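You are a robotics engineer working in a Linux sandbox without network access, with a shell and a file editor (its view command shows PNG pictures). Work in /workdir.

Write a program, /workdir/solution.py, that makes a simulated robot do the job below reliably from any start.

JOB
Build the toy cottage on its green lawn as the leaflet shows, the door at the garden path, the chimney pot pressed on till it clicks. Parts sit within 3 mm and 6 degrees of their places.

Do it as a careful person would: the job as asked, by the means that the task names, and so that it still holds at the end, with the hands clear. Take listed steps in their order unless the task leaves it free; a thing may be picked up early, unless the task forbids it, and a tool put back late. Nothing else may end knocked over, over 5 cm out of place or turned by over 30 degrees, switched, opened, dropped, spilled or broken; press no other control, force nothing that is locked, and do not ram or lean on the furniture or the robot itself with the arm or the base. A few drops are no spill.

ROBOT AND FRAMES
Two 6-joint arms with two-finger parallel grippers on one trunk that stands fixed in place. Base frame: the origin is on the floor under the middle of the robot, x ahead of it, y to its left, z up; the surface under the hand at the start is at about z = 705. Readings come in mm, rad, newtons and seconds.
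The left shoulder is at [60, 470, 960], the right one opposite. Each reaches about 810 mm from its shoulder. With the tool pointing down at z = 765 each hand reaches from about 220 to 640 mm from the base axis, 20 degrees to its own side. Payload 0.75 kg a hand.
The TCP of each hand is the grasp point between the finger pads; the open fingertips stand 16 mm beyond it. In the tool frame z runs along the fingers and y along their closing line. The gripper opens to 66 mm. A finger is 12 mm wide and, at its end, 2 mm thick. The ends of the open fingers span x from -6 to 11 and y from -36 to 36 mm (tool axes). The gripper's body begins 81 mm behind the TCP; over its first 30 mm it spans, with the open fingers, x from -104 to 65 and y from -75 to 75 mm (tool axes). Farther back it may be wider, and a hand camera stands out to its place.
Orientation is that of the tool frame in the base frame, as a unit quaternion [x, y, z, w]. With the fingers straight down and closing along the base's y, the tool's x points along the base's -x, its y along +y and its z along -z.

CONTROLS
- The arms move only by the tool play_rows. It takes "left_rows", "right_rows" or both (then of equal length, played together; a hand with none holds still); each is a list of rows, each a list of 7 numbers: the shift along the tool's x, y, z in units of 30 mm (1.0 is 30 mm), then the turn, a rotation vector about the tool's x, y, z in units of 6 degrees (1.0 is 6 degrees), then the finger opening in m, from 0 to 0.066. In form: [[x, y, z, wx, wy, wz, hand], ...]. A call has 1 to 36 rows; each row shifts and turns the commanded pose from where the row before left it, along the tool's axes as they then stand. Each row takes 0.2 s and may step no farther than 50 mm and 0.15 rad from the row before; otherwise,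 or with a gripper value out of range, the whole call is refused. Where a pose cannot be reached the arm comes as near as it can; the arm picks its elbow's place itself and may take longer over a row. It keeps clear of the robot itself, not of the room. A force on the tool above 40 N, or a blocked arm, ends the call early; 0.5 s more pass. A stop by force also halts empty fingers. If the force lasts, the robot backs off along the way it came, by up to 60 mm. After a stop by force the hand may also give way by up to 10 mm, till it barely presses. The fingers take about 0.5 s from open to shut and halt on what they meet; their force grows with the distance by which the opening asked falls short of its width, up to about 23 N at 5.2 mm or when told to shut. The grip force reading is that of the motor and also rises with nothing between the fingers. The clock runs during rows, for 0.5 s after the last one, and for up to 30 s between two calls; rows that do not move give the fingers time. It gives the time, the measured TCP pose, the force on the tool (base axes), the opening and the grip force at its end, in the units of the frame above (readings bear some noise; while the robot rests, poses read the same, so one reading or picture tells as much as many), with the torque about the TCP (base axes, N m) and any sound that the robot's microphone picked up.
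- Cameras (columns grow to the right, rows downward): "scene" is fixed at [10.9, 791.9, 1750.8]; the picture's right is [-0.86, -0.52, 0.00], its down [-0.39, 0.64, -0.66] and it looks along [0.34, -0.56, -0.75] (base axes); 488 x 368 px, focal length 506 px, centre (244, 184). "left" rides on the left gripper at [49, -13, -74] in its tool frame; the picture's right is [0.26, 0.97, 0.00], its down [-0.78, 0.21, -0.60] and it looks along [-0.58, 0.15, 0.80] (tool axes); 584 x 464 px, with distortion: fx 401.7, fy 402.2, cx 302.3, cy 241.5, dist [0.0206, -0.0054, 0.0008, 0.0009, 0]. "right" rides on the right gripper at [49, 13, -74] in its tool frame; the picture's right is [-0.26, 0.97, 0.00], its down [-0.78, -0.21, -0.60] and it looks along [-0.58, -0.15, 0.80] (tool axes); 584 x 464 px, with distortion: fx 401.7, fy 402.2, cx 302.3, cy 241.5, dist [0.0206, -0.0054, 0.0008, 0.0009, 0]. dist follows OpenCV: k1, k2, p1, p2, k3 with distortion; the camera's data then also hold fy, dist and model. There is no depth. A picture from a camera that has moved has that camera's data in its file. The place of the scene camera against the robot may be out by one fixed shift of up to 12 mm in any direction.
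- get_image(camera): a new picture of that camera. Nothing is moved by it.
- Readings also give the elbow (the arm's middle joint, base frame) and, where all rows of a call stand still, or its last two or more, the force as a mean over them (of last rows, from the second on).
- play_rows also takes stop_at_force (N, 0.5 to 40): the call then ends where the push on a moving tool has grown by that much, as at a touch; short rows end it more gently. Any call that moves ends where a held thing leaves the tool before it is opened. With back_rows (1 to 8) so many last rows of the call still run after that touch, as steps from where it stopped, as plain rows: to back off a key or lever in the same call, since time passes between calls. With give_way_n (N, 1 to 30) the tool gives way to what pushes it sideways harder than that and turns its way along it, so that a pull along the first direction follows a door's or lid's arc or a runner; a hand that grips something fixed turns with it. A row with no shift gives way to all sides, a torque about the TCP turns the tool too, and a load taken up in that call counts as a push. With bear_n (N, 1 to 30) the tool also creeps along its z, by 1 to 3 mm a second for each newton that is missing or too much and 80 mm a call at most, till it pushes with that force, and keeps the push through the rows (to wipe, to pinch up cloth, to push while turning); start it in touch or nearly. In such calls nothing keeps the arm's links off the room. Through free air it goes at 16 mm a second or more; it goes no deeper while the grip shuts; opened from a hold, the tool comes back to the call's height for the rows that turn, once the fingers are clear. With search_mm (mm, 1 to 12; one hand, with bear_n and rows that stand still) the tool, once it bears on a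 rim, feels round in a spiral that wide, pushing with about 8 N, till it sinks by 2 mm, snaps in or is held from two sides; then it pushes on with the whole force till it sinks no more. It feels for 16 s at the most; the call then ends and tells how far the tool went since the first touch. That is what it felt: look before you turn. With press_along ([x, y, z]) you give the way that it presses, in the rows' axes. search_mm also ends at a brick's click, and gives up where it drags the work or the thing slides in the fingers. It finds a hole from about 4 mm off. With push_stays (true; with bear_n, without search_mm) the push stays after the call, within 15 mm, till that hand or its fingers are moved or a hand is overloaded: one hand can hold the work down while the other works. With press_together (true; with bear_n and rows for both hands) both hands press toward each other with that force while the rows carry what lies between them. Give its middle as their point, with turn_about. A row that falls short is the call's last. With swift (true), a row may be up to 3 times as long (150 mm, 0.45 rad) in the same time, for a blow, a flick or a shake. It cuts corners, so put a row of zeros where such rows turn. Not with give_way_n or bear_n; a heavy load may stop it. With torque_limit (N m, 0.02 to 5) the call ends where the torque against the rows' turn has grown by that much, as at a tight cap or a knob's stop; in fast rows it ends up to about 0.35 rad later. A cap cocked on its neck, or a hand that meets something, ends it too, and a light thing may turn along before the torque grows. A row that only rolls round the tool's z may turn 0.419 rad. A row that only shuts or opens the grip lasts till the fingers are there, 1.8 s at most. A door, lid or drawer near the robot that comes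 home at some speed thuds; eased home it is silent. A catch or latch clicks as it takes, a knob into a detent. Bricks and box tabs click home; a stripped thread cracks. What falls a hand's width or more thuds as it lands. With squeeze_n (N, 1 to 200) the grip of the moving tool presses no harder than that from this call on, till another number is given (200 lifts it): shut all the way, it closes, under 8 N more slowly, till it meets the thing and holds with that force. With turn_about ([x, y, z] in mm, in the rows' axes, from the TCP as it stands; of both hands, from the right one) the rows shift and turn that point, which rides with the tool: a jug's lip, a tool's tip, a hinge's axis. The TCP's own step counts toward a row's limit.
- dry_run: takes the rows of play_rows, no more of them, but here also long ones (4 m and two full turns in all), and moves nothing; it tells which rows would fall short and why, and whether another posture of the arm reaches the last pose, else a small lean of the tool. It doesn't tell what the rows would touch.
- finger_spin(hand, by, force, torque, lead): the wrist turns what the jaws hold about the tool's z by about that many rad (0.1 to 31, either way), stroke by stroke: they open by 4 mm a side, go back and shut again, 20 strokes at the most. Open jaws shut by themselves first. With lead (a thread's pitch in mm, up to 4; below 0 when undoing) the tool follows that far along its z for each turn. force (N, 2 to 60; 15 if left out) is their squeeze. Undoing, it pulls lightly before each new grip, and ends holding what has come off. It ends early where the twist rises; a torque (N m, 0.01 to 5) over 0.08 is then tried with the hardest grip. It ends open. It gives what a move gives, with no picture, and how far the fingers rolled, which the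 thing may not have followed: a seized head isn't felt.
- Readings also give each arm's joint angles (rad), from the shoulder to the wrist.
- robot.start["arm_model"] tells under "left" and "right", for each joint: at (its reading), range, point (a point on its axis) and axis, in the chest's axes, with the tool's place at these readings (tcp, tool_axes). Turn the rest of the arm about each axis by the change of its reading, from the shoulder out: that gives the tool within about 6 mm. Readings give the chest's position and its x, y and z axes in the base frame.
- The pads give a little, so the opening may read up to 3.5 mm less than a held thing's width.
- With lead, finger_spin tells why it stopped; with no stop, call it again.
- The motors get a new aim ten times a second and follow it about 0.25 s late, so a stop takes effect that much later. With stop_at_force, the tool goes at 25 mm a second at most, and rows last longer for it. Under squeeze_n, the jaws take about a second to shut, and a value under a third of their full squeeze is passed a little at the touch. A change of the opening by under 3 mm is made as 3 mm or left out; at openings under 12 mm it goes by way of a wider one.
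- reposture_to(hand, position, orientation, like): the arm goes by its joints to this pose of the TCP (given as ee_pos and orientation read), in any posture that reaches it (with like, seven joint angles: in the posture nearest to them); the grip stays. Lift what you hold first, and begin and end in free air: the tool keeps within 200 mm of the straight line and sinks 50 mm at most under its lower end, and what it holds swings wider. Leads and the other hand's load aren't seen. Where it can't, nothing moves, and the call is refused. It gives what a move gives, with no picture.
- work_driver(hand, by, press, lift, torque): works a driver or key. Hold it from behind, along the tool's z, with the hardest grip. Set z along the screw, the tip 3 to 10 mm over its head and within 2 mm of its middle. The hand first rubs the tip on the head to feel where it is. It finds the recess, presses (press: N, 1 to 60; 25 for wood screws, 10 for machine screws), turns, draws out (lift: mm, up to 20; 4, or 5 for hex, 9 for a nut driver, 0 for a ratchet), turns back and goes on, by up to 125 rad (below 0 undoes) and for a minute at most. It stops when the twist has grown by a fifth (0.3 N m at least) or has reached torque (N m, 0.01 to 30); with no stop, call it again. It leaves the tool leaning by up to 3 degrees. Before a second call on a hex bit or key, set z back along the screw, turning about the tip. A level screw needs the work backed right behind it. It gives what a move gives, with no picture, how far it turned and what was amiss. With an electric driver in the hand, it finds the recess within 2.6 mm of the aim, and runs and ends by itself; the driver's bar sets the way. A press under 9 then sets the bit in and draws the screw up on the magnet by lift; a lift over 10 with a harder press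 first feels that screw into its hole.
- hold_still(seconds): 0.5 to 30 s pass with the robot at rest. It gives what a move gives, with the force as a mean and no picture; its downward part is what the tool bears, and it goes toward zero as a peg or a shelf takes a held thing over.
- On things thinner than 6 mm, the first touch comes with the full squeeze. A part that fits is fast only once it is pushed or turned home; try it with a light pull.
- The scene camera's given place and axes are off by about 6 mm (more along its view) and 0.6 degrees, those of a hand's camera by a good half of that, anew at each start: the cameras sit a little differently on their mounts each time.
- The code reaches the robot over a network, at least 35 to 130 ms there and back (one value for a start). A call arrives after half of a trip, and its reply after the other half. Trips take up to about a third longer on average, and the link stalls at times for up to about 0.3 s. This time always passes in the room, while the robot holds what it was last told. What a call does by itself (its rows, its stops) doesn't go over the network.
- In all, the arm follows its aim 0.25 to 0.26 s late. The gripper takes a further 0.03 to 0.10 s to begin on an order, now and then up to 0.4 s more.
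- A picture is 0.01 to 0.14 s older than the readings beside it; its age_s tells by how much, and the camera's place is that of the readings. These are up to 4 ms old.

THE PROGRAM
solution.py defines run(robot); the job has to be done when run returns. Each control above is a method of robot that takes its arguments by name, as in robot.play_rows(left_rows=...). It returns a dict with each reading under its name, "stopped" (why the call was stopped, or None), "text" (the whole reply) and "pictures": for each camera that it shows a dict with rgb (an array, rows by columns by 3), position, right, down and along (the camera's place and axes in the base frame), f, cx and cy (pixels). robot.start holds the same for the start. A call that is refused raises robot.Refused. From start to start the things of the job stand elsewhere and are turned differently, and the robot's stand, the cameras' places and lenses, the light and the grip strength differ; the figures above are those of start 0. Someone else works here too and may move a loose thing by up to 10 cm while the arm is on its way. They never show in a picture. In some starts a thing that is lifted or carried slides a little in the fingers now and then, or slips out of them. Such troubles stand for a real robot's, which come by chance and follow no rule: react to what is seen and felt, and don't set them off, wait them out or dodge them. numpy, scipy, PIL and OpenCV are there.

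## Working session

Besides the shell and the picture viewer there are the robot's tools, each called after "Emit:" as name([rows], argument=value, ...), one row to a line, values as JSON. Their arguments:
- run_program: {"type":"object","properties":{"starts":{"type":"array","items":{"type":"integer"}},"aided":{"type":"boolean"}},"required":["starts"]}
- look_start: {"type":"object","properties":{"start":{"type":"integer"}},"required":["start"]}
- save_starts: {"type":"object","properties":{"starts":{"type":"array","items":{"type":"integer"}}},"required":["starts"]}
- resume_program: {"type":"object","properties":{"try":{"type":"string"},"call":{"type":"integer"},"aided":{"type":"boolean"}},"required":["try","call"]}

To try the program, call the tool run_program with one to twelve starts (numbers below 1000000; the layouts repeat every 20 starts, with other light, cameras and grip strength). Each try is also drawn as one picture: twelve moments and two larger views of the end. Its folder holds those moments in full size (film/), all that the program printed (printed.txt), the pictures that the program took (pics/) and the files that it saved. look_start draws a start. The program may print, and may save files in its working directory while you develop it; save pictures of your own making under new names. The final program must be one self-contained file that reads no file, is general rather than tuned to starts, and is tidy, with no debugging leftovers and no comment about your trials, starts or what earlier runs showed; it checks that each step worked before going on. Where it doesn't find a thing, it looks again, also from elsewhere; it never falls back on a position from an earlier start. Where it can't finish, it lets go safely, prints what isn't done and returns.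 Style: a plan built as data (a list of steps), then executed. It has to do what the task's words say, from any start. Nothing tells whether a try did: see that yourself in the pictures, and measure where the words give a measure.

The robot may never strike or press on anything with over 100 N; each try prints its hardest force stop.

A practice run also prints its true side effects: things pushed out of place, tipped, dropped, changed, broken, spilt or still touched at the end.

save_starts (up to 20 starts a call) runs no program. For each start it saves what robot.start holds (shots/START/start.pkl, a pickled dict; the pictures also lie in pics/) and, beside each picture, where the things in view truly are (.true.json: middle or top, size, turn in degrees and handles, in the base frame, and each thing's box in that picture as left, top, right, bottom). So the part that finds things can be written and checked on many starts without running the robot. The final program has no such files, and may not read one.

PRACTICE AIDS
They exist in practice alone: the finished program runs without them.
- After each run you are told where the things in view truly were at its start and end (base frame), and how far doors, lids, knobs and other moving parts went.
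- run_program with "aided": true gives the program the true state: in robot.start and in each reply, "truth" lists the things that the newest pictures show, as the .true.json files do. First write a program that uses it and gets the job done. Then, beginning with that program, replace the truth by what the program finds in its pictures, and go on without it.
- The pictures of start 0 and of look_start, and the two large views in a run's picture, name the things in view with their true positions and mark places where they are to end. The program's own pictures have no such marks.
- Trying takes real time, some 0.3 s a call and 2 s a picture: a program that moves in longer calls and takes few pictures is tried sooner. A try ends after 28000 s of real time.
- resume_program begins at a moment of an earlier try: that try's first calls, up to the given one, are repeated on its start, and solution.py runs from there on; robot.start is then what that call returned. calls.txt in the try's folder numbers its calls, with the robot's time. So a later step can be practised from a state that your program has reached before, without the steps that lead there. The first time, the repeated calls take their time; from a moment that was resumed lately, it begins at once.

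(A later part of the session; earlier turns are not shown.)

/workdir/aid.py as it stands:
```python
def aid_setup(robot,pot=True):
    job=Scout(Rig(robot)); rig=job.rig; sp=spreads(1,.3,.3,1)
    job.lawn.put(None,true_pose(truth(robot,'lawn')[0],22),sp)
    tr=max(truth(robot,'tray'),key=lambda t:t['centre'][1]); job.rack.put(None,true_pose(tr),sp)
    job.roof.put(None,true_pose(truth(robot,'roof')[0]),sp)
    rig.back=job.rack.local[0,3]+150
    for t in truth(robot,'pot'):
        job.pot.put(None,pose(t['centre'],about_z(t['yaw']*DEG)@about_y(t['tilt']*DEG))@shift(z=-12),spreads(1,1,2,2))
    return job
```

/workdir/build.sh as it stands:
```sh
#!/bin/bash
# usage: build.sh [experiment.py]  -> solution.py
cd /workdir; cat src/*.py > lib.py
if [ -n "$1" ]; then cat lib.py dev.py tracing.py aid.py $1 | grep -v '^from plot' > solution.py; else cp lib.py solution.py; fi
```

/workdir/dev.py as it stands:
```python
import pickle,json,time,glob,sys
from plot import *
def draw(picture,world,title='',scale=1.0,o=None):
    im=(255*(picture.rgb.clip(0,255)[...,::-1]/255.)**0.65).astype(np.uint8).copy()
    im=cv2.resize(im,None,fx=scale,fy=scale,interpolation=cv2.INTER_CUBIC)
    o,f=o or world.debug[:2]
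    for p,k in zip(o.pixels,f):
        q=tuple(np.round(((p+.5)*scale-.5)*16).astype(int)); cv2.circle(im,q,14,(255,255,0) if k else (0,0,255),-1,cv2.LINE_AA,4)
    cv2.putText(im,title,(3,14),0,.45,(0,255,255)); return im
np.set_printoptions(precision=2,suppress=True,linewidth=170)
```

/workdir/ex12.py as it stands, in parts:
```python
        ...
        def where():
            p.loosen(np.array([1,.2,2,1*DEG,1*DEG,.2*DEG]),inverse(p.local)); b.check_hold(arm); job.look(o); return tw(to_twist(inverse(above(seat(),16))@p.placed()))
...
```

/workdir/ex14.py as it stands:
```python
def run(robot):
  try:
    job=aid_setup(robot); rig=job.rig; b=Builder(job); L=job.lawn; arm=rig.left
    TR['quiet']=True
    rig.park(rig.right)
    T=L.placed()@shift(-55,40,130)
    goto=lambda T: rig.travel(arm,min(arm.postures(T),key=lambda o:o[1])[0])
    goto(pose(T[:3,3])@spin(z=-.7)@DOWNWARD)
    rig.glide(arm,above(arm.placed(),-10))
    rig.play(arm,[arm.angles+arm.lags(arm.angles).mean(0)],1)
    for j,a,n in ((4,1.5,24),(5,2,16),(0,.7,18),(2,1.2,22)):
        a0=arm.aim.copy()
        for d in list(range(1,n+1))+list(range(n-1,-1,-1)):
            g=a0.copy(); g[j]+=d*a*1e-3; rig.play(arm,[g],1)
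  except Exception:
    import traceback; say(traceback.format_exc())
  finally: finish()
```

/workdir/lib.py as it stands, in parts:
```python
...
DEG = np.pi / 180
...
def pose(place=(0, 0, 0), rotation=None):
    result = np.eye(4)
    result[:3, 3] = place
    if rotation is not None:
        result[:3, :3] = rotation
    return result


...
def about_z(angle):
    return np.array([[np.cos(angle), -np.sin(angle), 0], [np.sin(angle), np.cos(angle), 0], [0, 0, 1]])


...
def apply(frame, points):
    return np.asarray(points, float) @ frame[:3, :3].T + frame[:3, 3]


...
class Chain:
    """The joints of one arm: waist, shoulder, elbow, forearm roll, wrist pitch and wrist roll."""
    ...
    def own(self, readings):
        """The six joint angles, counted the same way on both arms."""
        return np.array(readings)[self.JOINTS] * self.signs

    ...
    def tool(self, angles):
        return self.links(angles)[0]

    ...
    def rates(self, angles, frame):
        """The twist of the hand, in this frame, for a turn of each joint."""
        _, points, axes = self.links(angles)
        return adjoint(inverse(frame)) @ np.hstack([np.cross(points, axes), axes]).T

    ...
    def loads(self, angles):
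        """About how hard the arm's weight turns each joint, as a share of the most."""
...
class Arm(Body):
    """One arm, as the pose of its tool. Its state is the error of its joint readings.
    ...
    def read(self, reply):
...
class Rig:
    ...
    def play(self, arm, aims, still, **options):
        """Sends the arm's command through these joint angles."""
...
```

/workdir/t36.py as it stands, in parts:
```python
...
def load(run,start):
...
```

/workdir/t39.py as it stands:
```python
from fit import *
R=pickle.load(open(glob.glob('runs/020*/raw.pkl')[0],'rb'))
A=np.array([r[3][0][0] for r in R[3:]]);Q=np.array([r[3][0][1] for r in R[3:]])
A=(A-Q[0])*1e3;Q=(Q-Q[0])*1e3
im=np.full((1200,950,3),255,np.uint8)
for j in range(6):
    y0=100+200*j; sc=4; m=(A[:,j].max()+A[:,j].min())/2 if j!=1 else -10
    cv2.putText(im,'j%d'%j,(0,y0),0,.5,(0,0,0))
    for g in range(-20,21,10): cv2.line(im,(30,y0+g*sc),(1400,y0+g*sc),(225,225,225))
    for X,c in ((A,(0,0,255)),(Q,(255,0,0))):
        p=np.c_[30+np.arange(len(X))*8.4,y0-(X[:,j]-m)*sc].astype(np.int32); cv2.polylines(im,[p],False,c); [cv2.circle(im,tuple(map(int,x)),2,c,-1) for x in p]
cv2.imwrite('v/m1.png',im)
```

View /workdir/v/m1.png

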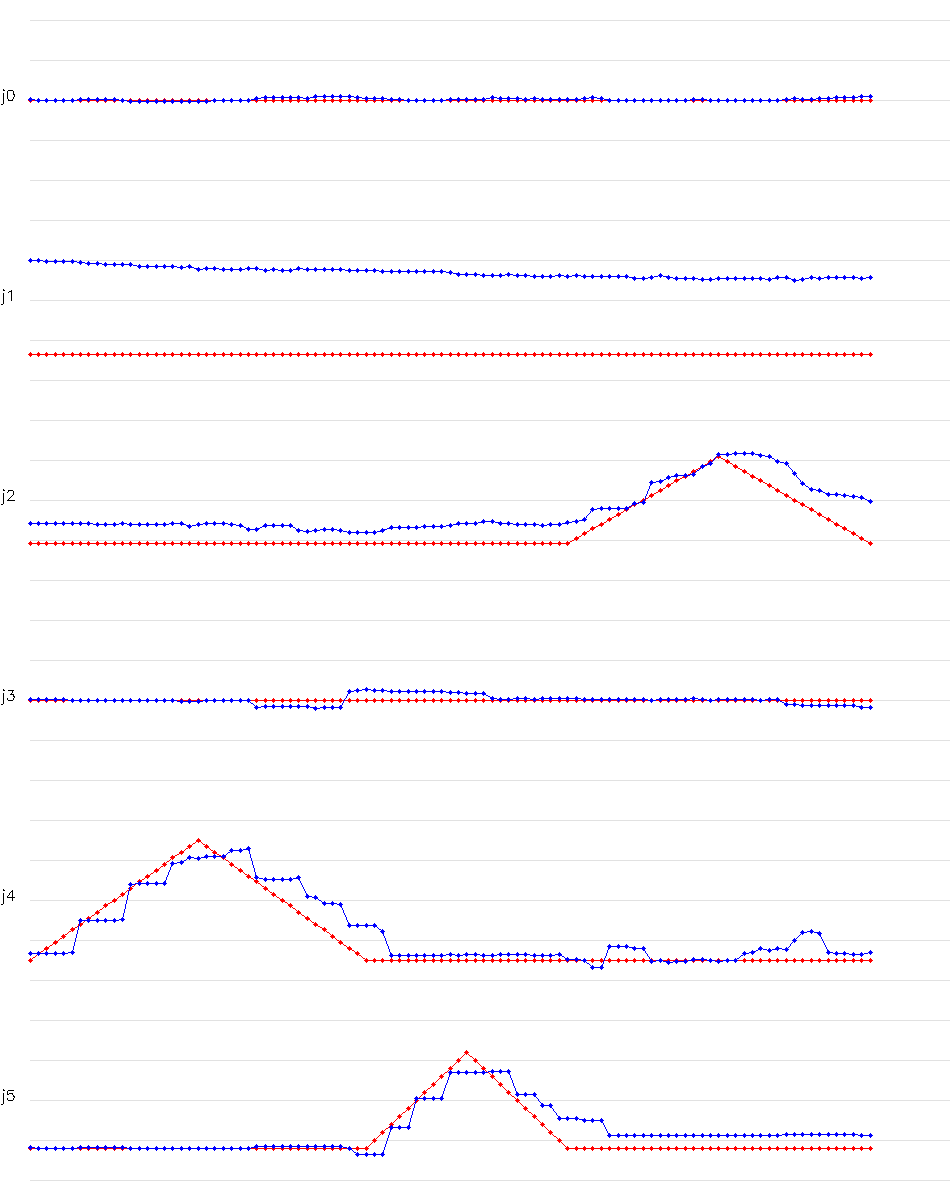

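```bash
cd /workdir && cat > t40.py <<'E'
from fit import *
st=pickle.load(open('shots/1/start.pkl','rb')); ch=Chain(st['arm_model']['left'],np.array(st['chest position']))
R=pickle.load(open(glob.glob('runs/019*/raw.pkl')[0],'rb'))[3:]
f=lambda v:' '.join('%6.1f'%x for x in v)
q0=ch.own(R[0][2]['left_joint angles']); print(q0)
for r in R[:84]:
    aim,q=r[3][0]; T=ch.tool(aim); qu=Rotation.from_matrix(T[:3,:3]).as_quat()
    print('aim',f((aim-q0)[[4,5]]*1e3),'raw',f((ch.own(r[2]['left_joint angles'])-q0)*1e3),'pos',r[2]['left_ee_pos'],'quat',r[2]['left_orientation'],'cmd',f(T[:3,3]))
E
python3 t40.py
```

```text
[0.78 0.52 1.57 0.   1.06 0.09]
aim   -2.0   -0.0 raw    0.0    0.0    0.0    0.0    0.0    0.0 pos [386.2, 144.7, 845.2] quat [0.342, 0.94, 0.001, -0.002] cmd  389.4  141.5  857.5
aim   -0.5   -0.0 raw    0.0    0.0    0.0    0.0    0.0    0.0 pos [386.3, 144.7, 845.3] quat [0.342, 0.94, 0.001, -0.002] cmd  389.2  141.7  857.5
aim    1.0   -0.0 raw    0.0    0.0    0.0    0.0    0.0    0.0 pos [386.3, 144.6, 845.5] quat [0.342, 0.94, 0.001, -0.002] cmd  389.0  142.0  857.5
aim    2.5   -0.0 raw    0.0    0.0   -2.0    0.0    1.0    0.0 pos [386.4, 144.5, 845.6] quat [0.342, 0.94, 0.001, -0.002] cmd  388.8  142.2  857.5
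aim    4.0   -0.0 raw    0.0    0.0    0.0    0.0    1.0    0.0 pos [386.3, 144.5, 845.6] quat [0.342, 0.94, 0.001, -0.002] cmd  388.6  142.4  857.5
aim    5.5   -0.0 raw    0.0    0.0    0.0    0.0    1.0    0.0 pos [386.2, 144.5, 845.6] quat [0.342, 0.94, 0.001, -0.002] cmd  388.4  142.6  857.5
aim    7.0   -0.0 raw    0.0    0.0    0.0    0.0    8.0    0.0 pos [385.1, 145.7, 845.7] quat [0.342, 0.94, 0.003, -0.005] cmd  388.2  142.8  857.5
aim    8.5   -0.0 raw    0.0    0.0    0.0    0.0    8.0    0.0 pos [385.1, 145.6, 845.8] quat [0.342, 0.94, 0.003, -0.005] cmd  388.0  143.0  857.5
aim   10.0   -0.0 raw    1.0    0.0   -2.0    0.0   10.0    0.0 pos [385.1, 145.5, 845.9] quat [0.342, 0.94, 0.003, -0.005] cmd  387.7  143.2  857.5
aim   11.5   -0.0 raw    1.0    0.0   -2.0    0.0   10.0    0.0 pos [385.1, 145.5, 846.0] quat [0.342, 0.94, 0.003, -0.005] cmd  387.5  143.4  857.5
aim   13.0   -0.0 raw    1.0    0.0   -2.0    0.0   10.0    0.0 pos [385.1, 145.5, 846.0] quat [0.342, 0.94, 0.003, -0.005] cmd  387.3  143.6  857.5
aim   14.5   -0.0 raw    1.0    0.0   -2.0    0.0   15.0    0.0 pos [384.2, 146.3, 846.0] quat [0.342, 0.94, 0.003, -0.007] cmd  387.1  143.9  857.5
aim   16.0   -0.0 raw    1.0    0.0   -2.0    0.0   15.0    0.0 pos [384.2, 146.3, 846.1] quat [0.342, 0.94, 0.003, -0.007] cmd  386.9  144.1  857.5
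aim   17.5   -0.0 raw    1.0    0.0   -2.0    0.0   15.0    0.0 pos [384.2, 146.3, 846.2] quat [0.342, 0.94, 0.003, -0.007] cmd  386.7  144.3  857.5
aim   19.0   -0.0 raw    1.0    0.0   -2.0    0.0   15.0    0.0 pos [384.2, 146.3, 846.2] quat [0.342, 0.94, 0.003, -0.007] cmd  386.5  144.5  857.5
aim   20.5   -0.0 raw    1.0    0.0   -2.0    0.0   21.0    0.0 pos [383.4, 146.9, 846.4] quat [0.342, 0.94, 0.005, -0.01] cmd  386.3  144.7  857.5
aim   22.0   -0.0 raw    1.0    0.0   -2.0    0.0   22.0    0.0 pos [383.4, 146.9, 846.4] quat [0.342, 0.94, 0.005, -0.01] cmd  386.0  144.9  857.5
aim   23.5   -0.0 raw    1.0    0.0   -2.0    0.0   22.0    0.0 pos [383.4, 146.9, 846.5] quat [0.342, 0.94, 0.005, -0.01] cmd  385.8  145.1  857.5
aim   25.0   -0.0 raw    1.0    0.0   -2.0    0.0   22.0    0.0 pos [383.3, 147.0, 846.4] quat [0.342, 0.94, 0.005, -0.01] cmd  385.6  145.3  857.5
aim   26.5   -0.0 raw    1.0   -2.0   -2.0    0.0   28.0    0.0 pos [382.5, 148.1, 846.4] quat [0.342, 0.94, 0.007, -0.013] cmd  385.4  145.5  857.5
aim   28.0   -0.0 raw    1.0   -2.0   -2.0    0.0   28.0    0.0 pos [382.5, 148.1, 846.5] quat [0.342, 0.94, 0.007, -0.013] cmd  385.2  145.8  857.5
aim   29.5   -0.0 raw    1.0   -2.0   -2.0    0.0   29.0    0.0 pos [382.5, 148.2, 846.5] quat [0.342, 0.94, 0.007, -0.013] cmd  385.0  146.0  857.5
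aim   31.0   -0.0 raw    1.0   -2.0    0.0   -2.0   29.0    0.0 pos [382.4, 148.3, 846.4] quat [0.342, 0.94, 0.007, -0.013] cmd  384.8  146.2  857.5
aim   32.5   -0.0 raw    1.0   -2.0    0.0   -2.0   35.0    0.0 pos [381.5, 148.8, 846.6] quat [0.342, 0.94, 0.008, -0.016] cmd  384.6  146.4  857.5
aim   34.0   -0.0 raw    1.0   -2.0   -2.0   -2.0   35.0    0.0 pos [381.6, 148.7, 846.7] quat [0.342, 0.94, 0.008, -0.016] cmd  384.4  146.6  857.5
aim   32.5   -0.0 raw    1.0   -2.0   -2.0   -2.0   35.0    0.0 pos [381.6, 148.7, 846.8] quat [0.342, 0.94, 0.008, -0.016] cmd  384.6  146.4  857.5
aim   31.0   -0.0 raw    1.0   -2.0   -2.0   -2.0   35.0    0.0 pos [381.6, 148.7, 846.8] quat [0.342, 0.94, 0.008, -0.016] cmd  384.8  146.2  857.5
aim   29.5   -0.0 raw    1.0   -2.0   -2.0   -2.0   36.0    0.0 pos [381.5, 148.8, 847.0] quat [0.342, 0.94, 0.008, -0.016] cmd  385.0  146.0  857.5
aim   28.0   -0.0 raw    1.0   -2.0   -2.0   -2.0   38.0    0.0 pos [381.6, 148.9, 847.2] quat [0.342, 0.94, 0.008, -0.016] cmd  385.2  145.8  857.5
aim   26.5   -0.0 raw    1.0   -2.0   -4.0   -2.0   33.0    0.0 pos [382.2, 148.4, 847.1] quat [0.343, 0.939, 0.007, -0.014] cmd  385.4  145.5  857.5
aim   25.0   -0.0 raw    1.0   -2.0   -4.0   -2.0   33.0    0.0 pos [382.2, 148.4, 847.1] quat [0.343, 0.939, 0.007, -0.014] cmd  385.6  145.3  857.5
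aim   23.5   -0.0 raw    1.0   -2.0   -2.0   -2.0   33.0    0.0 pos [382.3, 148.4, 847.1] quat [0.343, 0.939, 0.008, -0.014] cmd  385.8  145.1  857.5
aim   22.0   -0.0 raw    1.0   -2.0   -2.0   -2.0   33.0    0.0 pos [382.3, 148.4, 847.2] quat [0.343, 0.939, 0.008, -0.014] cmd  386.0  144.9  857.5
aim   20.5   -0.0 raw    1.0   -2.0   -4.0   -2.0   31.0    0.0 pos [382.3, 148.2, 847.2] quat [0.343, 0.939, 0.008, -0.013] cmd  386.3  144.7  857.5
aim   19.0   -0.0 raw    1.0   -2.0   -4.0   -2.0   31.0    0.0 pos [382.4, 148.1, 847.3] quat [0.343, 0.939, 0.008, -0.013] cmd  386.5  144.5  857.5
aim   17.5   -0.0 raw    1.0   -2.0   -4.0   -2.0   24.0    0.0 pos [383.3, 146.9, 847.3] quat [0.343, 0.939, 0.006, -0.01] cmd  386.7  144.3  857.5
aim   16.0   -0.0 raw    1.0   -2.0   -4.0   -2.0   24.0    0.0 pos [383.3, 146.9, 847.3] quat [0.343, 0.939, 0.006, -0.01] cmd  386.9  144.1  857.5
aim   14.5   -0.0 raw    1.0   -2.0   -4.0   -3.0   24.0    0.0 pos [383.4, 146.8, 847.3] quat [0.343, 0.939, 0.006, -0.01] cmd  387.1  143.9  857.5
aim   13.0   -0.0 raw    1.0   -2.0   -4.0   -3.0   24.0    0.0 pos [383.4, 146.8, 847.4] quat [0.343, 0.939, 0.006, -0.01] cmd  387.3  143.6  857.5
aim   11.5   -0.0 raw    1.0   -2.0   -2.0    0.0   14.0    0.0 pos [384.0, 145.6, 847.3] quat [0.343, 0.939, 0.003, -0.006] cmd  387.5  143.4  857.5
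aim   10.0   -0.0 raw    1.0   -2.0   -2.0    0.0   14.0    0.0 pos [384.0, 145.6, 847.3] quat [0.343, 0.939, 0.003, -0.006] cmd  387.7  143.2  857.5
aim    8.5   -0.0 raw    1.0   -2.0   -2.0    0.0   14.0    0.0 pos [384.0, 145.6, 847.4] quat [0.343, 0.939, 0.003, -0.006] cmd  388.0  143.0  857.5
aim    7.0   -0.0 raw    1.0   -2.0   -2.0    0.0   14.0    0.0 pos [384.1, 145.5, 847.6] quat [0.343, 0.939, 0.003, -0.005] cmd  388.2  142.8  857.5
aim    5.5   -0.0 raw    1.0   -2.0   -4.0    0.0   14.0    0.0 pos [384.3, 145.4, 847.7] quat [0.343, 0.939, 0.003, -0.005] cmd  388.4  142.6  857.5
aim    4.0   -0.0 raw    1.0   -2.0   -4.0   -2.0    7.0    0.0 pos [385.9, 144.2, 847.4] quat [0.343, 0.939, 0.001, -0.001] cmd  388.6  142.4  857.5
aim    2.5   -0.0 raw    1.0   -2.0   -2.0   -2.0    5.0    0.0 pos [385.9, 144.2, 847.3] quat [0.343, 0.939, 0.001, -0.001] cmd  388.8  142.2  857.5
aim    1.0   -0.0 raw    1.0   -2.0   -2.0   -2.0    5.0    0.0 pos [385.8, 144.3, 847.2] quat [0.343, 0.939, 0.001, -0.001] cmd  389.0  142.0  857.5
aim   -0.5   -0.0 raw    1.0   -2.0   -2.0   -2.0    5.0    0.0 pos [385.8, 144.3, 847.2] quat [0.343, 0.939, 0.001, -0.001] cmd  389.2  141.7  857.5
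aim   -2.0   -0.0 raw    1.0   -2.0   -2.0   -2.0    5.0    0.0 pos [385.9, 144.3, 847.3] quat [0.343, 0.939, 0.001, -0.001] cmd  389.4  141.5  857.5
aim   -2.0    2.0 raw    1.0   -2.0   -2.0   -2.0    5.0    0.0 pos [385.9, 144.2, 847.3] quat [0.343, 0.939, 0.001, -0.001] cmd  389.4  141.5  857.5
aim   -2.0    4.0 raw    1.0   -2.0   -2.0   -2.0    5.0    0.0 pos [386.0, 144.2, 847.3] quat [0.343, 0.939, 0.001, -0.001] cmd  389.4  141.5  857.5
aim   -2.0    6.0 raw    1.0   -2.0   -2.0   -2.0    5.0    7.0 pos [385.9, 144.3, 847.3] quat [0.34, 0.941, 0.001, -0.001] cmd  389.4  141.5  857.5
aim   -2.0    8.0 raw    1.0   -2.0   -2.0   -2.0    5.0    7.0 pos [385.9, 144.3, 847.2] quat [0.34, 0.941, 0.001, -0.001] cmd  389.4  141.5  857.5
aim   -2.0   10.0 raw    1.0   -2.0   -2.0   -2.0    5.0    7.0 pos [385.9, 144.4, 847.1] quat [0.34, 0.941, 0.001, -0.001] cmd  389.4  141.5  857.5
aim   -2.0   12.0 raw    1.0   -2.0   -2.0   -2.0    3.0    7.0 pos [385.9, 144.4, 847.1] quat [0.34, 0.941, 0.001, -0.001] cmd  389.4  141.5  857.5
aim   -2.0   14.0 raw    1.0   -2.0   -2.0   -2.0    3.0   13.0 pos [385.9, 144.3, 847.2] quat [0.337, 0.941, 0.001, -0.001] cmd  389.4  141.5  857.5
aim   -2.0   16.0 raw    1.0   -2.0   -2.0   -2.0    3.0   13.0 pos [386.0, 144.3, 847.2] quat [0.337, 0.941, 0.001, -0.001] cmd  389.4  141.5  857.5
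aim   -2.0   18.0 raw    1.0   -2.0   -2.0   -2.0    3.0   13.0 pos [386.1, 144.2, 847.3] quat [0.337, 0.941, 0.001, -0.001] cmd  389.4  141.5  857.5
aim   -2.0   20.0 raw    1.0   -2.0   -2.0   -2.0    3.0   19.0 pos [386.1, 144.2, 847.3] quat [0.334, 0.943, 0.001, 0.0] cmd  389.4  141.5  857.5
aim   -2.0   22.0 raw    1.0   -2.0   -2.0   -2.0    3.0   19.0 pos [386.2, 144.2, 847.4] quat [0.334, 0.943, 0.001, 0.0] cmd  389.4  141.5  857.5
aim   -2.0   24.0 raw    1.0   -2.0   -2.0   -2.0    3.0   19.0 pos [386.3, 144.1, 847.4] quat [0.334, 0.943, 0.001, 0.0] cmd  389.4  141.5  857.5
aim   -2.0   26.0 raw    1.0   -2.0   -2.0   -2.0    3.0   26.0 pos [386.3, 144.1, 847.4] quat [0.331, 0.943, 0.001, -0.001] cmd  389.4  141.5  857.5
aim   -2.0   28.0 raw    1.0   -2.0   -2.0   -2.0    3.0   26.0 pos [386.2, 144.2, 847.3] quat [0.331, 0.943, 0.001, -0.001] cmd  389.4  141.5  857.5
aim   -2.0   30.0 raw    1.0   -2.0   -2.0   -2.0    3.0   26.0 pos [386.2, 144.2, 847.3] quat [0.331, 0.943, 0.001, -0.001] cmd  389.4  141.5  857.5
aim   -2.0   32.0 raw    1.0   -2.0   -2.0   -2.0    3.0   29.0 pos [386.2, 144.2, 847.3] quat [0.329, 0.944, 0.001, -0.001] cmd  389.4  141.5  857.5
aim   -2.0   30.0 raw    1.0   -2.0   -2.0   -2.0    3.0   31.0 pos [386.3, 144.2, 847.3] quat [0.328, 0.945, 0.001, -0.001] cmd  389.4  141.5  857.5
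aim   -2.0   28.0 raw    1.0   -2.0   -2.0   -2.0    3.0   31.0 pos [386.3, 144.1, 847.4] quat [0.328, 0.945, 0.001, -0.001] cmd  389.4  141.5  857.5
aim   -2.0   26.0 raw    1.0   -2.0   -2.0   -3.0    3.0   31.0 pos [386.4, 144.1, 847.4] quat [0.328, 0.945, 0.001, 0.0] cmd  389.4  141.5  857.5
aim   -2.0   24.0 raw    1.0   -2.0   -2.0   -3.0    3.0   27.0 pos [386.6, 144.0, 847.2] quat [0.331, 0.944, 0.001, 0.0] cmd  389.4  141.5  857.5
aim   -2.0   22.0 raw    1.0   -2.0   -2.0   -3.0    3.0   27.0 pos [386.6, 143.9, 847.3] quat [0.331, 0.944, 0.001, 0.0] cmd  389.4  141.5  857.5
aim   -2.0   20.0 raw    1.0   -2.0   -4.0   -3.0    3.0   27.0 pos [386.7, 143.9, 847.3] quat [0.331, 0.944, 0.001, 0.0] cmd  389.4  141.5  857.5
aim   -2.0   18.0 raw    1.0   -2.0   -4.0   -3.0    1.0   27.0 pos [386.8, 143.8, 847.4] quat [0.331, 0.944, 0.002, 0.001] cmd  389.4  141.5  857.5
aim   -2.0   16.0 raw    1.0   -2.0   -4.0   -3.0    1.0   27.0 pos [386.8, 143.8, 847.4] quat [0.331, 0.944, 0.002, 0.001] cmd  389.4  141.5  857.5
aim   -2.0   14.0 raw    1.0   -2.0   -4.0   -3.0    1.0   22.0 pos [386.8, 143.8, 847.4] quat [0.332, 0.943, 0.002, 0.001] cmd  389.4  141.5  857.5
aim   -2.0   12.0 raw    1.0   -2.0   -2.0   -3.0    1.0   22.0 pos [386.8, 143.9, 847.3] quat [0.332, 0.943, 0.002, 0.001] cmd  389.4  141.5  857.5
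aim   -2.0   10.0 raw    0.0   -2.0   -2.0    2.0    1.0   10.0 pos [386.6, 143.7, 847.3] quat [0.336, 0.942, -0.001, 0.0] cmd  389.4  141.5  857.5
aim   -2.0    8.0 raw    0.0   -2.0   -2.0    2.0    1.0   10.0 pos [386.7, 143.7, 847.3] quat [0.336, 0.942, -0.001, 0.0] cmd  389.4  141.5  857.5
aim   -2.0    6.0 raw    0.0   -2.0   -2.0    2.0    1.0    7.0 pos [386.7, 143.7, 847.3] quat [0.338, 0.941, -0.001, 0.0] cmd  389.4  141.5  857.5
aim   -2.0    4.0 raw    0.0   -4.0   -2.0    2.0    1.0    7.0 pos [386.7, 143.7, 847.3] quat [0.338, 0.941, -0.001, 0.0] cmd  389.4  141.5  857.5
aim   -2.0    2.0 raw    0.0   -4.0   -2.0    2.0    1.0    7.0 pos [386.6, 143.8, 847.2] quat [0.338, 0.941, -0.001, 0.0] cmd  389.4  141.5  857.5
aim   -2.0   -0.0 raw    0.0   -4.0   -2.0    2.0    1.0    7.0 pos [386.6, 143.8, 847.2] quat [0.338, 0.941, -0.001, 0.0] cmd  389.4  141.5  857.5
aim   -2.0   -0.0 raw    0.0   -4.0   -2.0    2.0    1.0    3.0 pos [386.6, 143.9, 847.1] quat [0.339, 0.941, -0.001, 0.0] cmd  389.2  141.3  857.5
aim   -2.0   -0.0 raw    0.0   -4.0   -2.0    2.0    0.0    3.0 pos [386.5, 144.0, 847.0] quat [0.339, 0.941, -0.001, 0.0] cmd  389.0  141.1  857.5
aim   -2.0   -0.0 raw    0.0   -4.0    0.0    2.0    0.0    3.0 pos [386.5, 144.0, 847.0] quat [0.339, 0.941, 0.0, 0.0] cmd  388.8  140.8  857.5
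```

```bash
cd /workdir && python3 - <<'E'
s=open('ex14.py').read()
i=s.index("    for j,a,n in"); k=s.index("  except")
s=s[:i]+"""    for W in ([(0,6,0,0,0,0)],[(0,12,0,0,0,0),(0,-8,0,0,0,0),(0,3,0,0,0,0)],[(0,0,0,0,0,12),(0,0,0,0,0,-12)],[(0,0,0,0,7,0),(0,0,0,0,-7,0),(0,0,0,0,4,0),(0,0,0,0,-4,0)]):
        a0=arm.aim.copy(); n=18
        for d in list(range(1,n+1))+list(range(n-1,-1,-1)):
            g=a0.copy(); g[4]+=d*1.5e-3; rig.play(arm,[g+np.array(w)*1e-3 for w in W]+[g],1)
"""+s[k:]
open('ex16.py','w').write(s)
E
./build.sh ex16.py
```

```text
(no output)
```

Emit:
run_program(starts=[1], aided=true)

```text
start 1: the program ran to its end; ended at 227 s after 148 calls; force stops 0; side effects: none; picture: runs/021_start1/film.png
truly, at the start (base frame, mm): cottage lawn middle [355.0, 84.0, 716.0], turned -83.0 degrees; grooved corner post middle [253.0, 271.0, 760.0], turned -93.0 degrees; grooved corner post middle [305.0, 268.0, 760.0], turned -93.0 degrees; grooved corner post middle [357.0, 266.0, 760.0], turned -93.0 degrees; grooved corner post middle [409.0, 263.0, 760.0], turned -93.0 degrees; cottage blue window panel middle [365.0, 406.0, 748.0], turned -93.0 degrees; cottage short side panel middle [257.0, 411.0, 748.0], turned -93.0 degrees; cottage short side panel middle [419.0, 403.0, 748.0], turned -93.0 degrees; cottage yellow door panel middle [311.0, 408.0, 748.0], turned -93.0 degrees; cottage roof middle [305.0, -269.0, 752.0], turned 138.0 degrees; chimney pot middle [347.0, -426.0, 714.0], turned 89.0 degrees; wooden play tray middle [336.0, 362.0, 716.0], turned -93.0 degrees; blue stacking ring middle [535.0, -170.0, 714.0], turned -90.0 degrees; wooden play tray middle [314.0, -242.0, 712.0], turned -88.0 degrees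; green stacking ring middle [615.0, -115.0, 714.0], turned -90.0 degrees; leaflet middle [655.0, 186.0, 838.0], turned -87.0 degrees
truly, at the end (base frame, mm): cottage lawn middle [355.0, 84.0, 716.0], turned -83.0 degrees; grooved corner post middle [253.0, 271.0, 760.0], turned -93.0 degrees; grooved corner post middle [305.0, 268.0, 760.0], turned -93.0 degrees; grooved corner post middle [357.0, 266.0, 760.0], turned -93.0 degrees; grooved corner post middle [409.0, 263.0, 760.0], turned -93.0 degrees; cottage blue window panel middle [365.0, 406.0, 748.0], turned -93.0 degrees; cottage short side panel middle [257.0, 411.0, 748.0], turned -93.0 degrees; cottage short side panel middle [419.0, 403.0, 748.0], turned -93.0 degrees; cottage yellow door panel middle [311.0, 408.0, 748.0], turned -93.0 degrees; cottage roof middle [305.0, -269.0, 752.0], turned 138.0 degrees; chimney pot middle [347.0, -426.0, 714.0], turned 89.0 degrees; wooden play tray middle [336.0, 362.0, 716.0], turned -93.0 degrees; leaflet middle [655.0, 186.0, 838.0], turned -87.0 degrees; wooden play tray middle [314.0, -242.0, 712.0], turned -88.0 degrees; green hexagon block middle [558.0, -399.0, 724.0], turned -39.0 degrees; green stacking ring middle [615.0, -115.0, 714.0], turned -90.0 degrees
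```

```bash
cd /workdir && sed -i 's/020/021/; s/1200,950/1200,1260/' t39.py && python3 t39.py
```

```text
(no output)
```

View /workdir/v/m1.png

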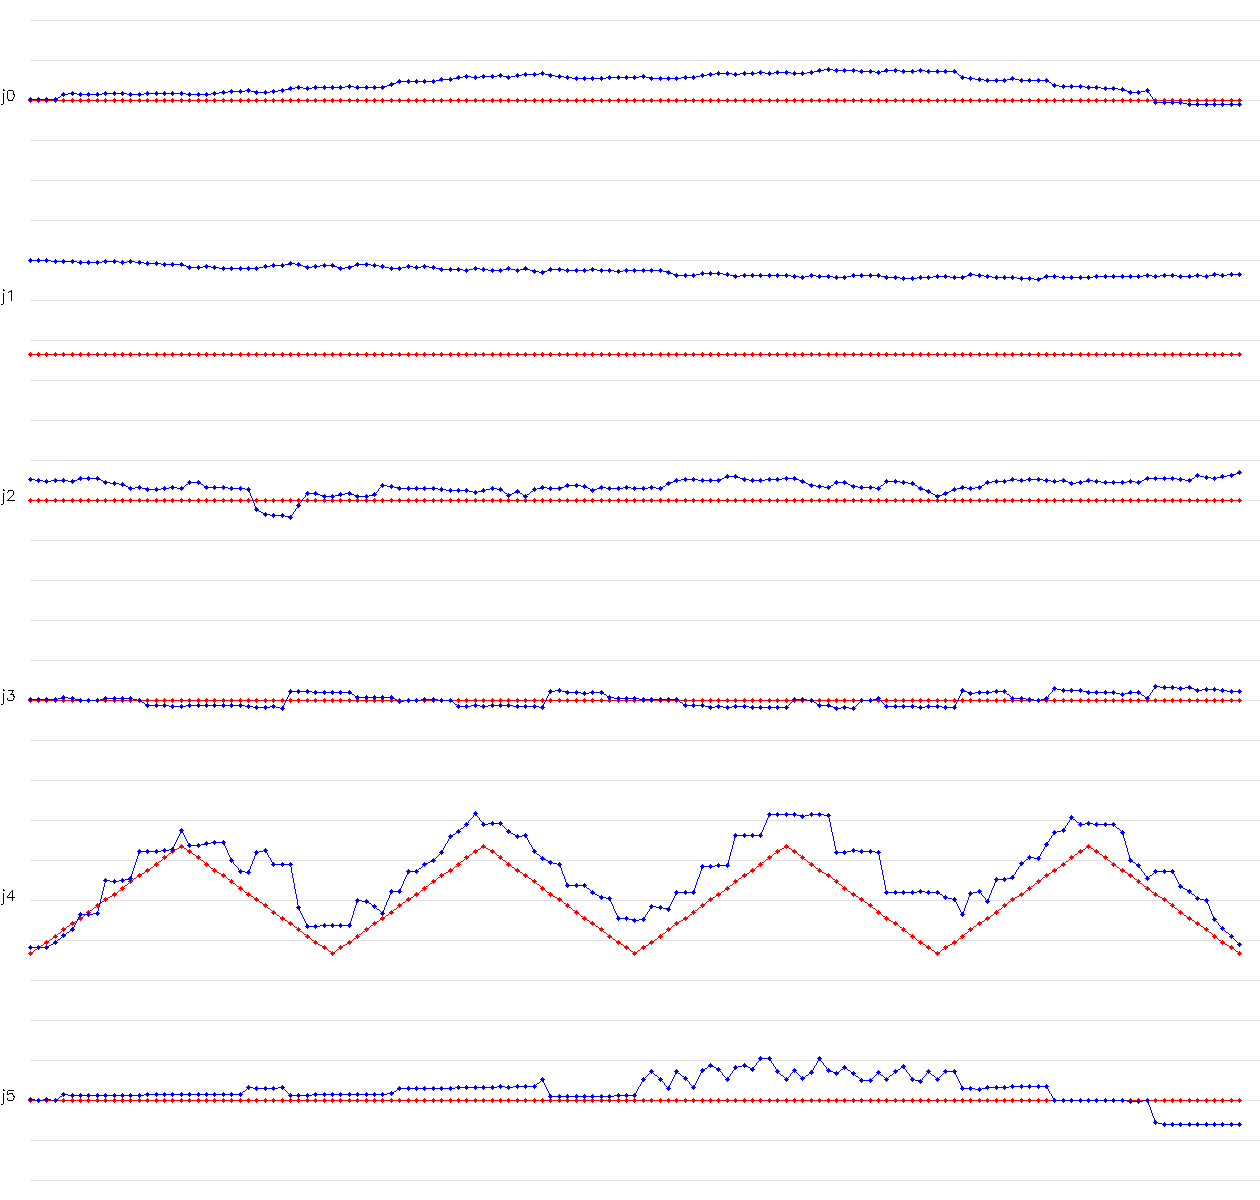

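```bash
cd /workdir && cat > t41.py <<'E'
from fit import *
import itertools
def seq(run,start):
    st=pickle.load(open('shots/%d/start.pkl'%start,'rb')); ch=Chain(st['arm_model']['left'],np.array(st['chest position']))
    R=[r for r in pickle.load(open(glob.glob('runs/%s/raw.pkl'%run)[0],'rb')) if r[0]!='shoot']; out=[]
    for a,b in zip(R,R[1:]):
        q0,q1=a[3][0][1],b[3][0][1]
        if b[0]=='reposture_to' and b[1]['hand']=='left': aim=ch.own(b[1]['like']); kind='set'
        elif b[0]=='play_rows' and 'left_rows' in b[1]: aim=b[3][0][0]; kind='rows'
        else: continue
        t=ch.tool(q1); out.append((kind,aim,q0,q1,ch.loads(q1),ch.rates(q1,pose(apply(t,(0,0,90)),about_z(-q1[0])))))
    return out
D=[seq('018_start4',4),seq('018_start1',1)]
def ev(gd,gh,keep,LAG=Arm.LAG,LL=Arm.LAG_LOADED,show=False):
    E=[];K=[]
    for S in D:
        d=np.zeros(6);h=np.zeros((2,6))
        for kind,aim,q0,q1,L,J in S:
            d=d*(0 if kind=='set' else np.exp(-np.abs(q1-q0).max()/keep))
            hi,lo=LAG+LL*L+h+d; q=np.clip(q0,aim-hi,aim-lo); e=q1-q
            if kind=='rows': E.append(J@e); K.append(np.abs(q1-q0).max())
            lag=aim-q1; mv=q1-q0
            up=(mv>1.5e-3)|(lag>hi); dn=(mv<-1.5e-3)|(lag<lo)
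            s=np.where(up,lag-hi,np.where(dn,lag-lo,0))
            d=d+gd*s; h[0]+=gh*s*up; h[1]+=gh*s*(dn&~up)
        if show: print(h*1e3)
    E=np.array(E);K=np.array(K); return np.sqrt((E[K<.012,:3]**2).mean(0)),np.sqrt((E[K>=.012,:3]**2).mean(0))
if __name__=='__main__':
  for gd,gh,keep in itertools.product((0,.25,.5),(0,.1,.3),(.05,1)):
    print(gd,gh,keep,*ev(gd,gh,keep))
  ev(.25,.1,1,show=True)
E
python3 t41.py
```

```text
0 0 0.05 [0.89 0.72 1.57] [1.27 0.61 1.93]
0 0 1 [0.89 0.72 1.57] [1.27 0.61 1.93]
0 0.1 0.05 [0.76 0.47 1.07] [1.26 0.56 1.53]
0 0.1 1 [0.76 0.47 1.07] [1.26 0.56 1.53]
0 0.3 0.05 [0.79 0.45 1.09] [1.41 0.6  1.62]
0 0.3 1 [0.79 0.45 1.09] [1.41 0.6  1.62]
0.25 0 0.05 [0.7  0.58 1.14] [1.24 0.61 1.84]
0.25 0 1 [0.71 0.59 1.09] [1.35 0.63 1.83]
0.25 0.1 0.05 [0.71 0.44 1.  ] [1.25 0.53 1.51]
0.25 0.1 1 [0.73 0.45 1.01] [1.34 0.55 1.53]
0.25 0.3 0.05 [0.76 0.46 1.08] [1.41 0.57 1.61]
0.25 0.3 1 [0.78 0.48 1.1 ] [1.5  0.57 1.63]
0.5 0 0.05 [0.67 0.55 1.02] [1.25 0.62 1.81]
0.5 0 1 [0.76 0.57 1.04] [1.45 0.71 1.89]
0.5 0.1 0.05 [0.71 0.46 1.01] [1.27 0.52 1.52]
0.5 0.1 1 [0.82 0.48 1.08] [1.47 0.59 1.62]
0.5 0.3 0.05 [0.76 0.51 1.11] [1.44 0.56 1.62]
0.5 0.3 1 [0.81 0.54 1.13] [1.6  0.59 1.71]
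[[ 0.18  0.9  -2.11 -0.41  3.23 -1.22]
 [-0.92 -3.2  -2.93  0.64  0.26  0.12]]
[[ 0.87 -0.61 -0.22 -0.85  0.8  -0.12]
 [ 0.04 -0.19 -0.73  1.58 -0.12  0.4 ]]
```

```bash
cd /workdir && cat > t42.py <<'E'
from fit import *
L=pickle.load(open('layouts.pkl','rb'))
print(type(L),len(L)); 
for s in (sorted(L) if isinstance(L,dict) else range(len(L))):
    T=L[s]; T=list(T.values()) if isinstance(T,dict) else T
    if s==0: print(T[0])
    g=lambda n:[t for t in T if n in t['name']]
    trays=sorted(g('tray'),key=lambda t:t['centre'][1]); lawn=g('lawn')[0]; roof=g('roof')[0]; pot=g('pot')
    loc=lambda t,tr: np.round(about_z(-tr['yaw']*DEG)[:2,:2]@(np.array(t['centre'])-tr['centre'])[:2])
    order=''.join(p['name'].split()[1][0] for p in sorted(g('panel'),key=lambda p:loc(p,trays[-1])[1]))
    print(s,'lawn',np.round(lawn['centre'][:2]),lawn['yaw'],'rack',np.round(trays[-1]['centre'][:2]),trays[-1]['yaw'],order,'roof',np.round(roof['centre']),roof['yaw'],loc(roof,trays[0]),'pot',*([np.round(pot[0]['centre']),loc(pot[0],trays[0]),pot[0]['yaw'],pot[0].get('tilt')] if pot else []))
E
python3 t42.py
```

```text
<class 'list'> 20
{'name': 'cottage lawn', 'centre': [441.0, -9.0, 716.0], 'size': [190.0, 170.0, 22.0], 'yaw': -101.0, 'tilt': 0, 'foot_top_z': [705.0, 727.0], 'box': [-5, -2, 140, 119]}
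0 lawn [441.  -9.] -101.0 rack [435. 289.] -91.0 sybs roof [ 459. -287.  752.] -74.0 [-25.  20.] pot [ 421. -431.  720.] [117. -23.] -79.0 88
1 lawn [355.  84.] -83.0 rack [336. 362.] -93.0 sybs roof [ 305. -269.  752.] 138.0 [ 27. -10.] pot [ 347. -426.  714.] [185.  27.] 89.0 88
2 lawn [418.  55.] -87.0 rack [384. 323.] -90.0 sybs roof [ 419. -165.  752.] -176.0 [-72.  44.] pot [ 372. -451.  714.] [211. -18.] 171.0 88
3 lawn [401. 100.] -112.0 rack [433. 401.] -93.0 sybs roof [ 463. -226.  752.] -109.0 [17. 41.] pot [ 331. -260.  720.] [ 55. -90.] -129.0 88
4 lawn [346. -18.] 109.0 rack [382. 289.] -95.0 sybs roof [ 415. -283.  752.] -79.0 [-25.  20.] pot [ 298. -302.  720.] [  0. -96.] -56.0 88
5 lawn [352.  27.] 75.0 rack [335. 353.] -94.0 sybs roof [ 396. -246.  752.] 89.0 [-13.  53.] pot [ 248. -243.  720.] [-13. -95.] 165.0 88
6 lawn [421.  34.] -32.0 rack [391. 366.] -94.0 sybs roof [ 375. -228.  752.] -153.0 [-42.  12.] pot [ 325. -386.  720.] [115. -41.] 51.0 88
7 lawn [441. 143.] 77.0 rack [435. 458.] -100.0 sybs roof [ 418. -139.  752.] -63.0 [-11. -17.] pot [ 444. -340.  715.] [190.   9.] -23.0 88
8 lawn [484.  81.] -7.0 rack [485. 380.] -90.0 sybs roof [ 488. -182.  752.] -71.0 [-24.  20.] pot [ 393. -326.  720.] [111. -87.] 128.0 88
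9 lawn [520.  -3.] -77.0 rack [489. 300.] -86.0 sybs roof [ 438. -252.  752.] 12.0 [-47. -33.] pot [ 436. -489.  715.] [190. -47.] -118.0 88
10 lawn [439. 127.] -158.0 rack [438. 419.] -89.0 sybs roof [ 452. -139.  752.] 54.0 [-27.  -3.] pot [ 442. -289.  720.] [123. -13.] -90.0 88
11 lawn [314. -53.] -100.0 rack [340. 266.] -91.0 sybs roof [ 280. -311.  752.] -96.0 [-35. -41.] pot [ 332. -442.  720.] [97.  7.] 17.0 88
12 lawn [473.  45.] 77.0 rack [485. 380.] -90.0 sybs roof [ 519. -216.  752.] -100.0 [-30.  33.] pot [ 388. -162.  720.] [ -80. -100.] -145.0 88
13 lawn [444. -18.] 2.0 rack [440. 242.] -91.0 sybs roof [ 384. -239.  752.] 104.0 [-39. -41.] pot
14 lawn [353. -23.] -79.0 rack [386. 298.] -96.0 sybs roof [ 425. -302.  752.] -2.0 [ 1. 24.] pot [ 315. -350.  720.] [ 47. -87.] 99.0 88
15 lawn [443.  81.] -89.0 rack [443. 355.] -91.0 sybs roof [ 470. -282.  752.] 179.0 [82. 35.] pot [ 379. -387.  714.] [187. -56.] 142.0 88
16 lawn [422.  45.] -179.0 rack [384. 330.] -100.0 sybs roof [ 362. -209.  752.] -33.0 [-41. -23.] pot [ 288. -446.  714.] [196. -97.] -168.0 88
17 lawn [498.  21.] 20.0 rack [492. 336.] -93.0 sybs roof [ 522. -257.  752.] -78.0 [-25.  20.] pot [ 398. -301.  720.] [  24. -102.] 60.0 88
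18 lawn [343.  46.] 103.0 rack [387. 327.] -91.0 sybs roof [ 368. -201.  752.] -18.0 [-54. -26.] pot [ 326. -352.  723.] [ 99. -60.] -93.0 0
19 lawn [417.  46.] -90.0 rack [385. 330.] -90.0 sybs roof [ 381. -278.  752.] 156.0 [  3. -13.] pot
```

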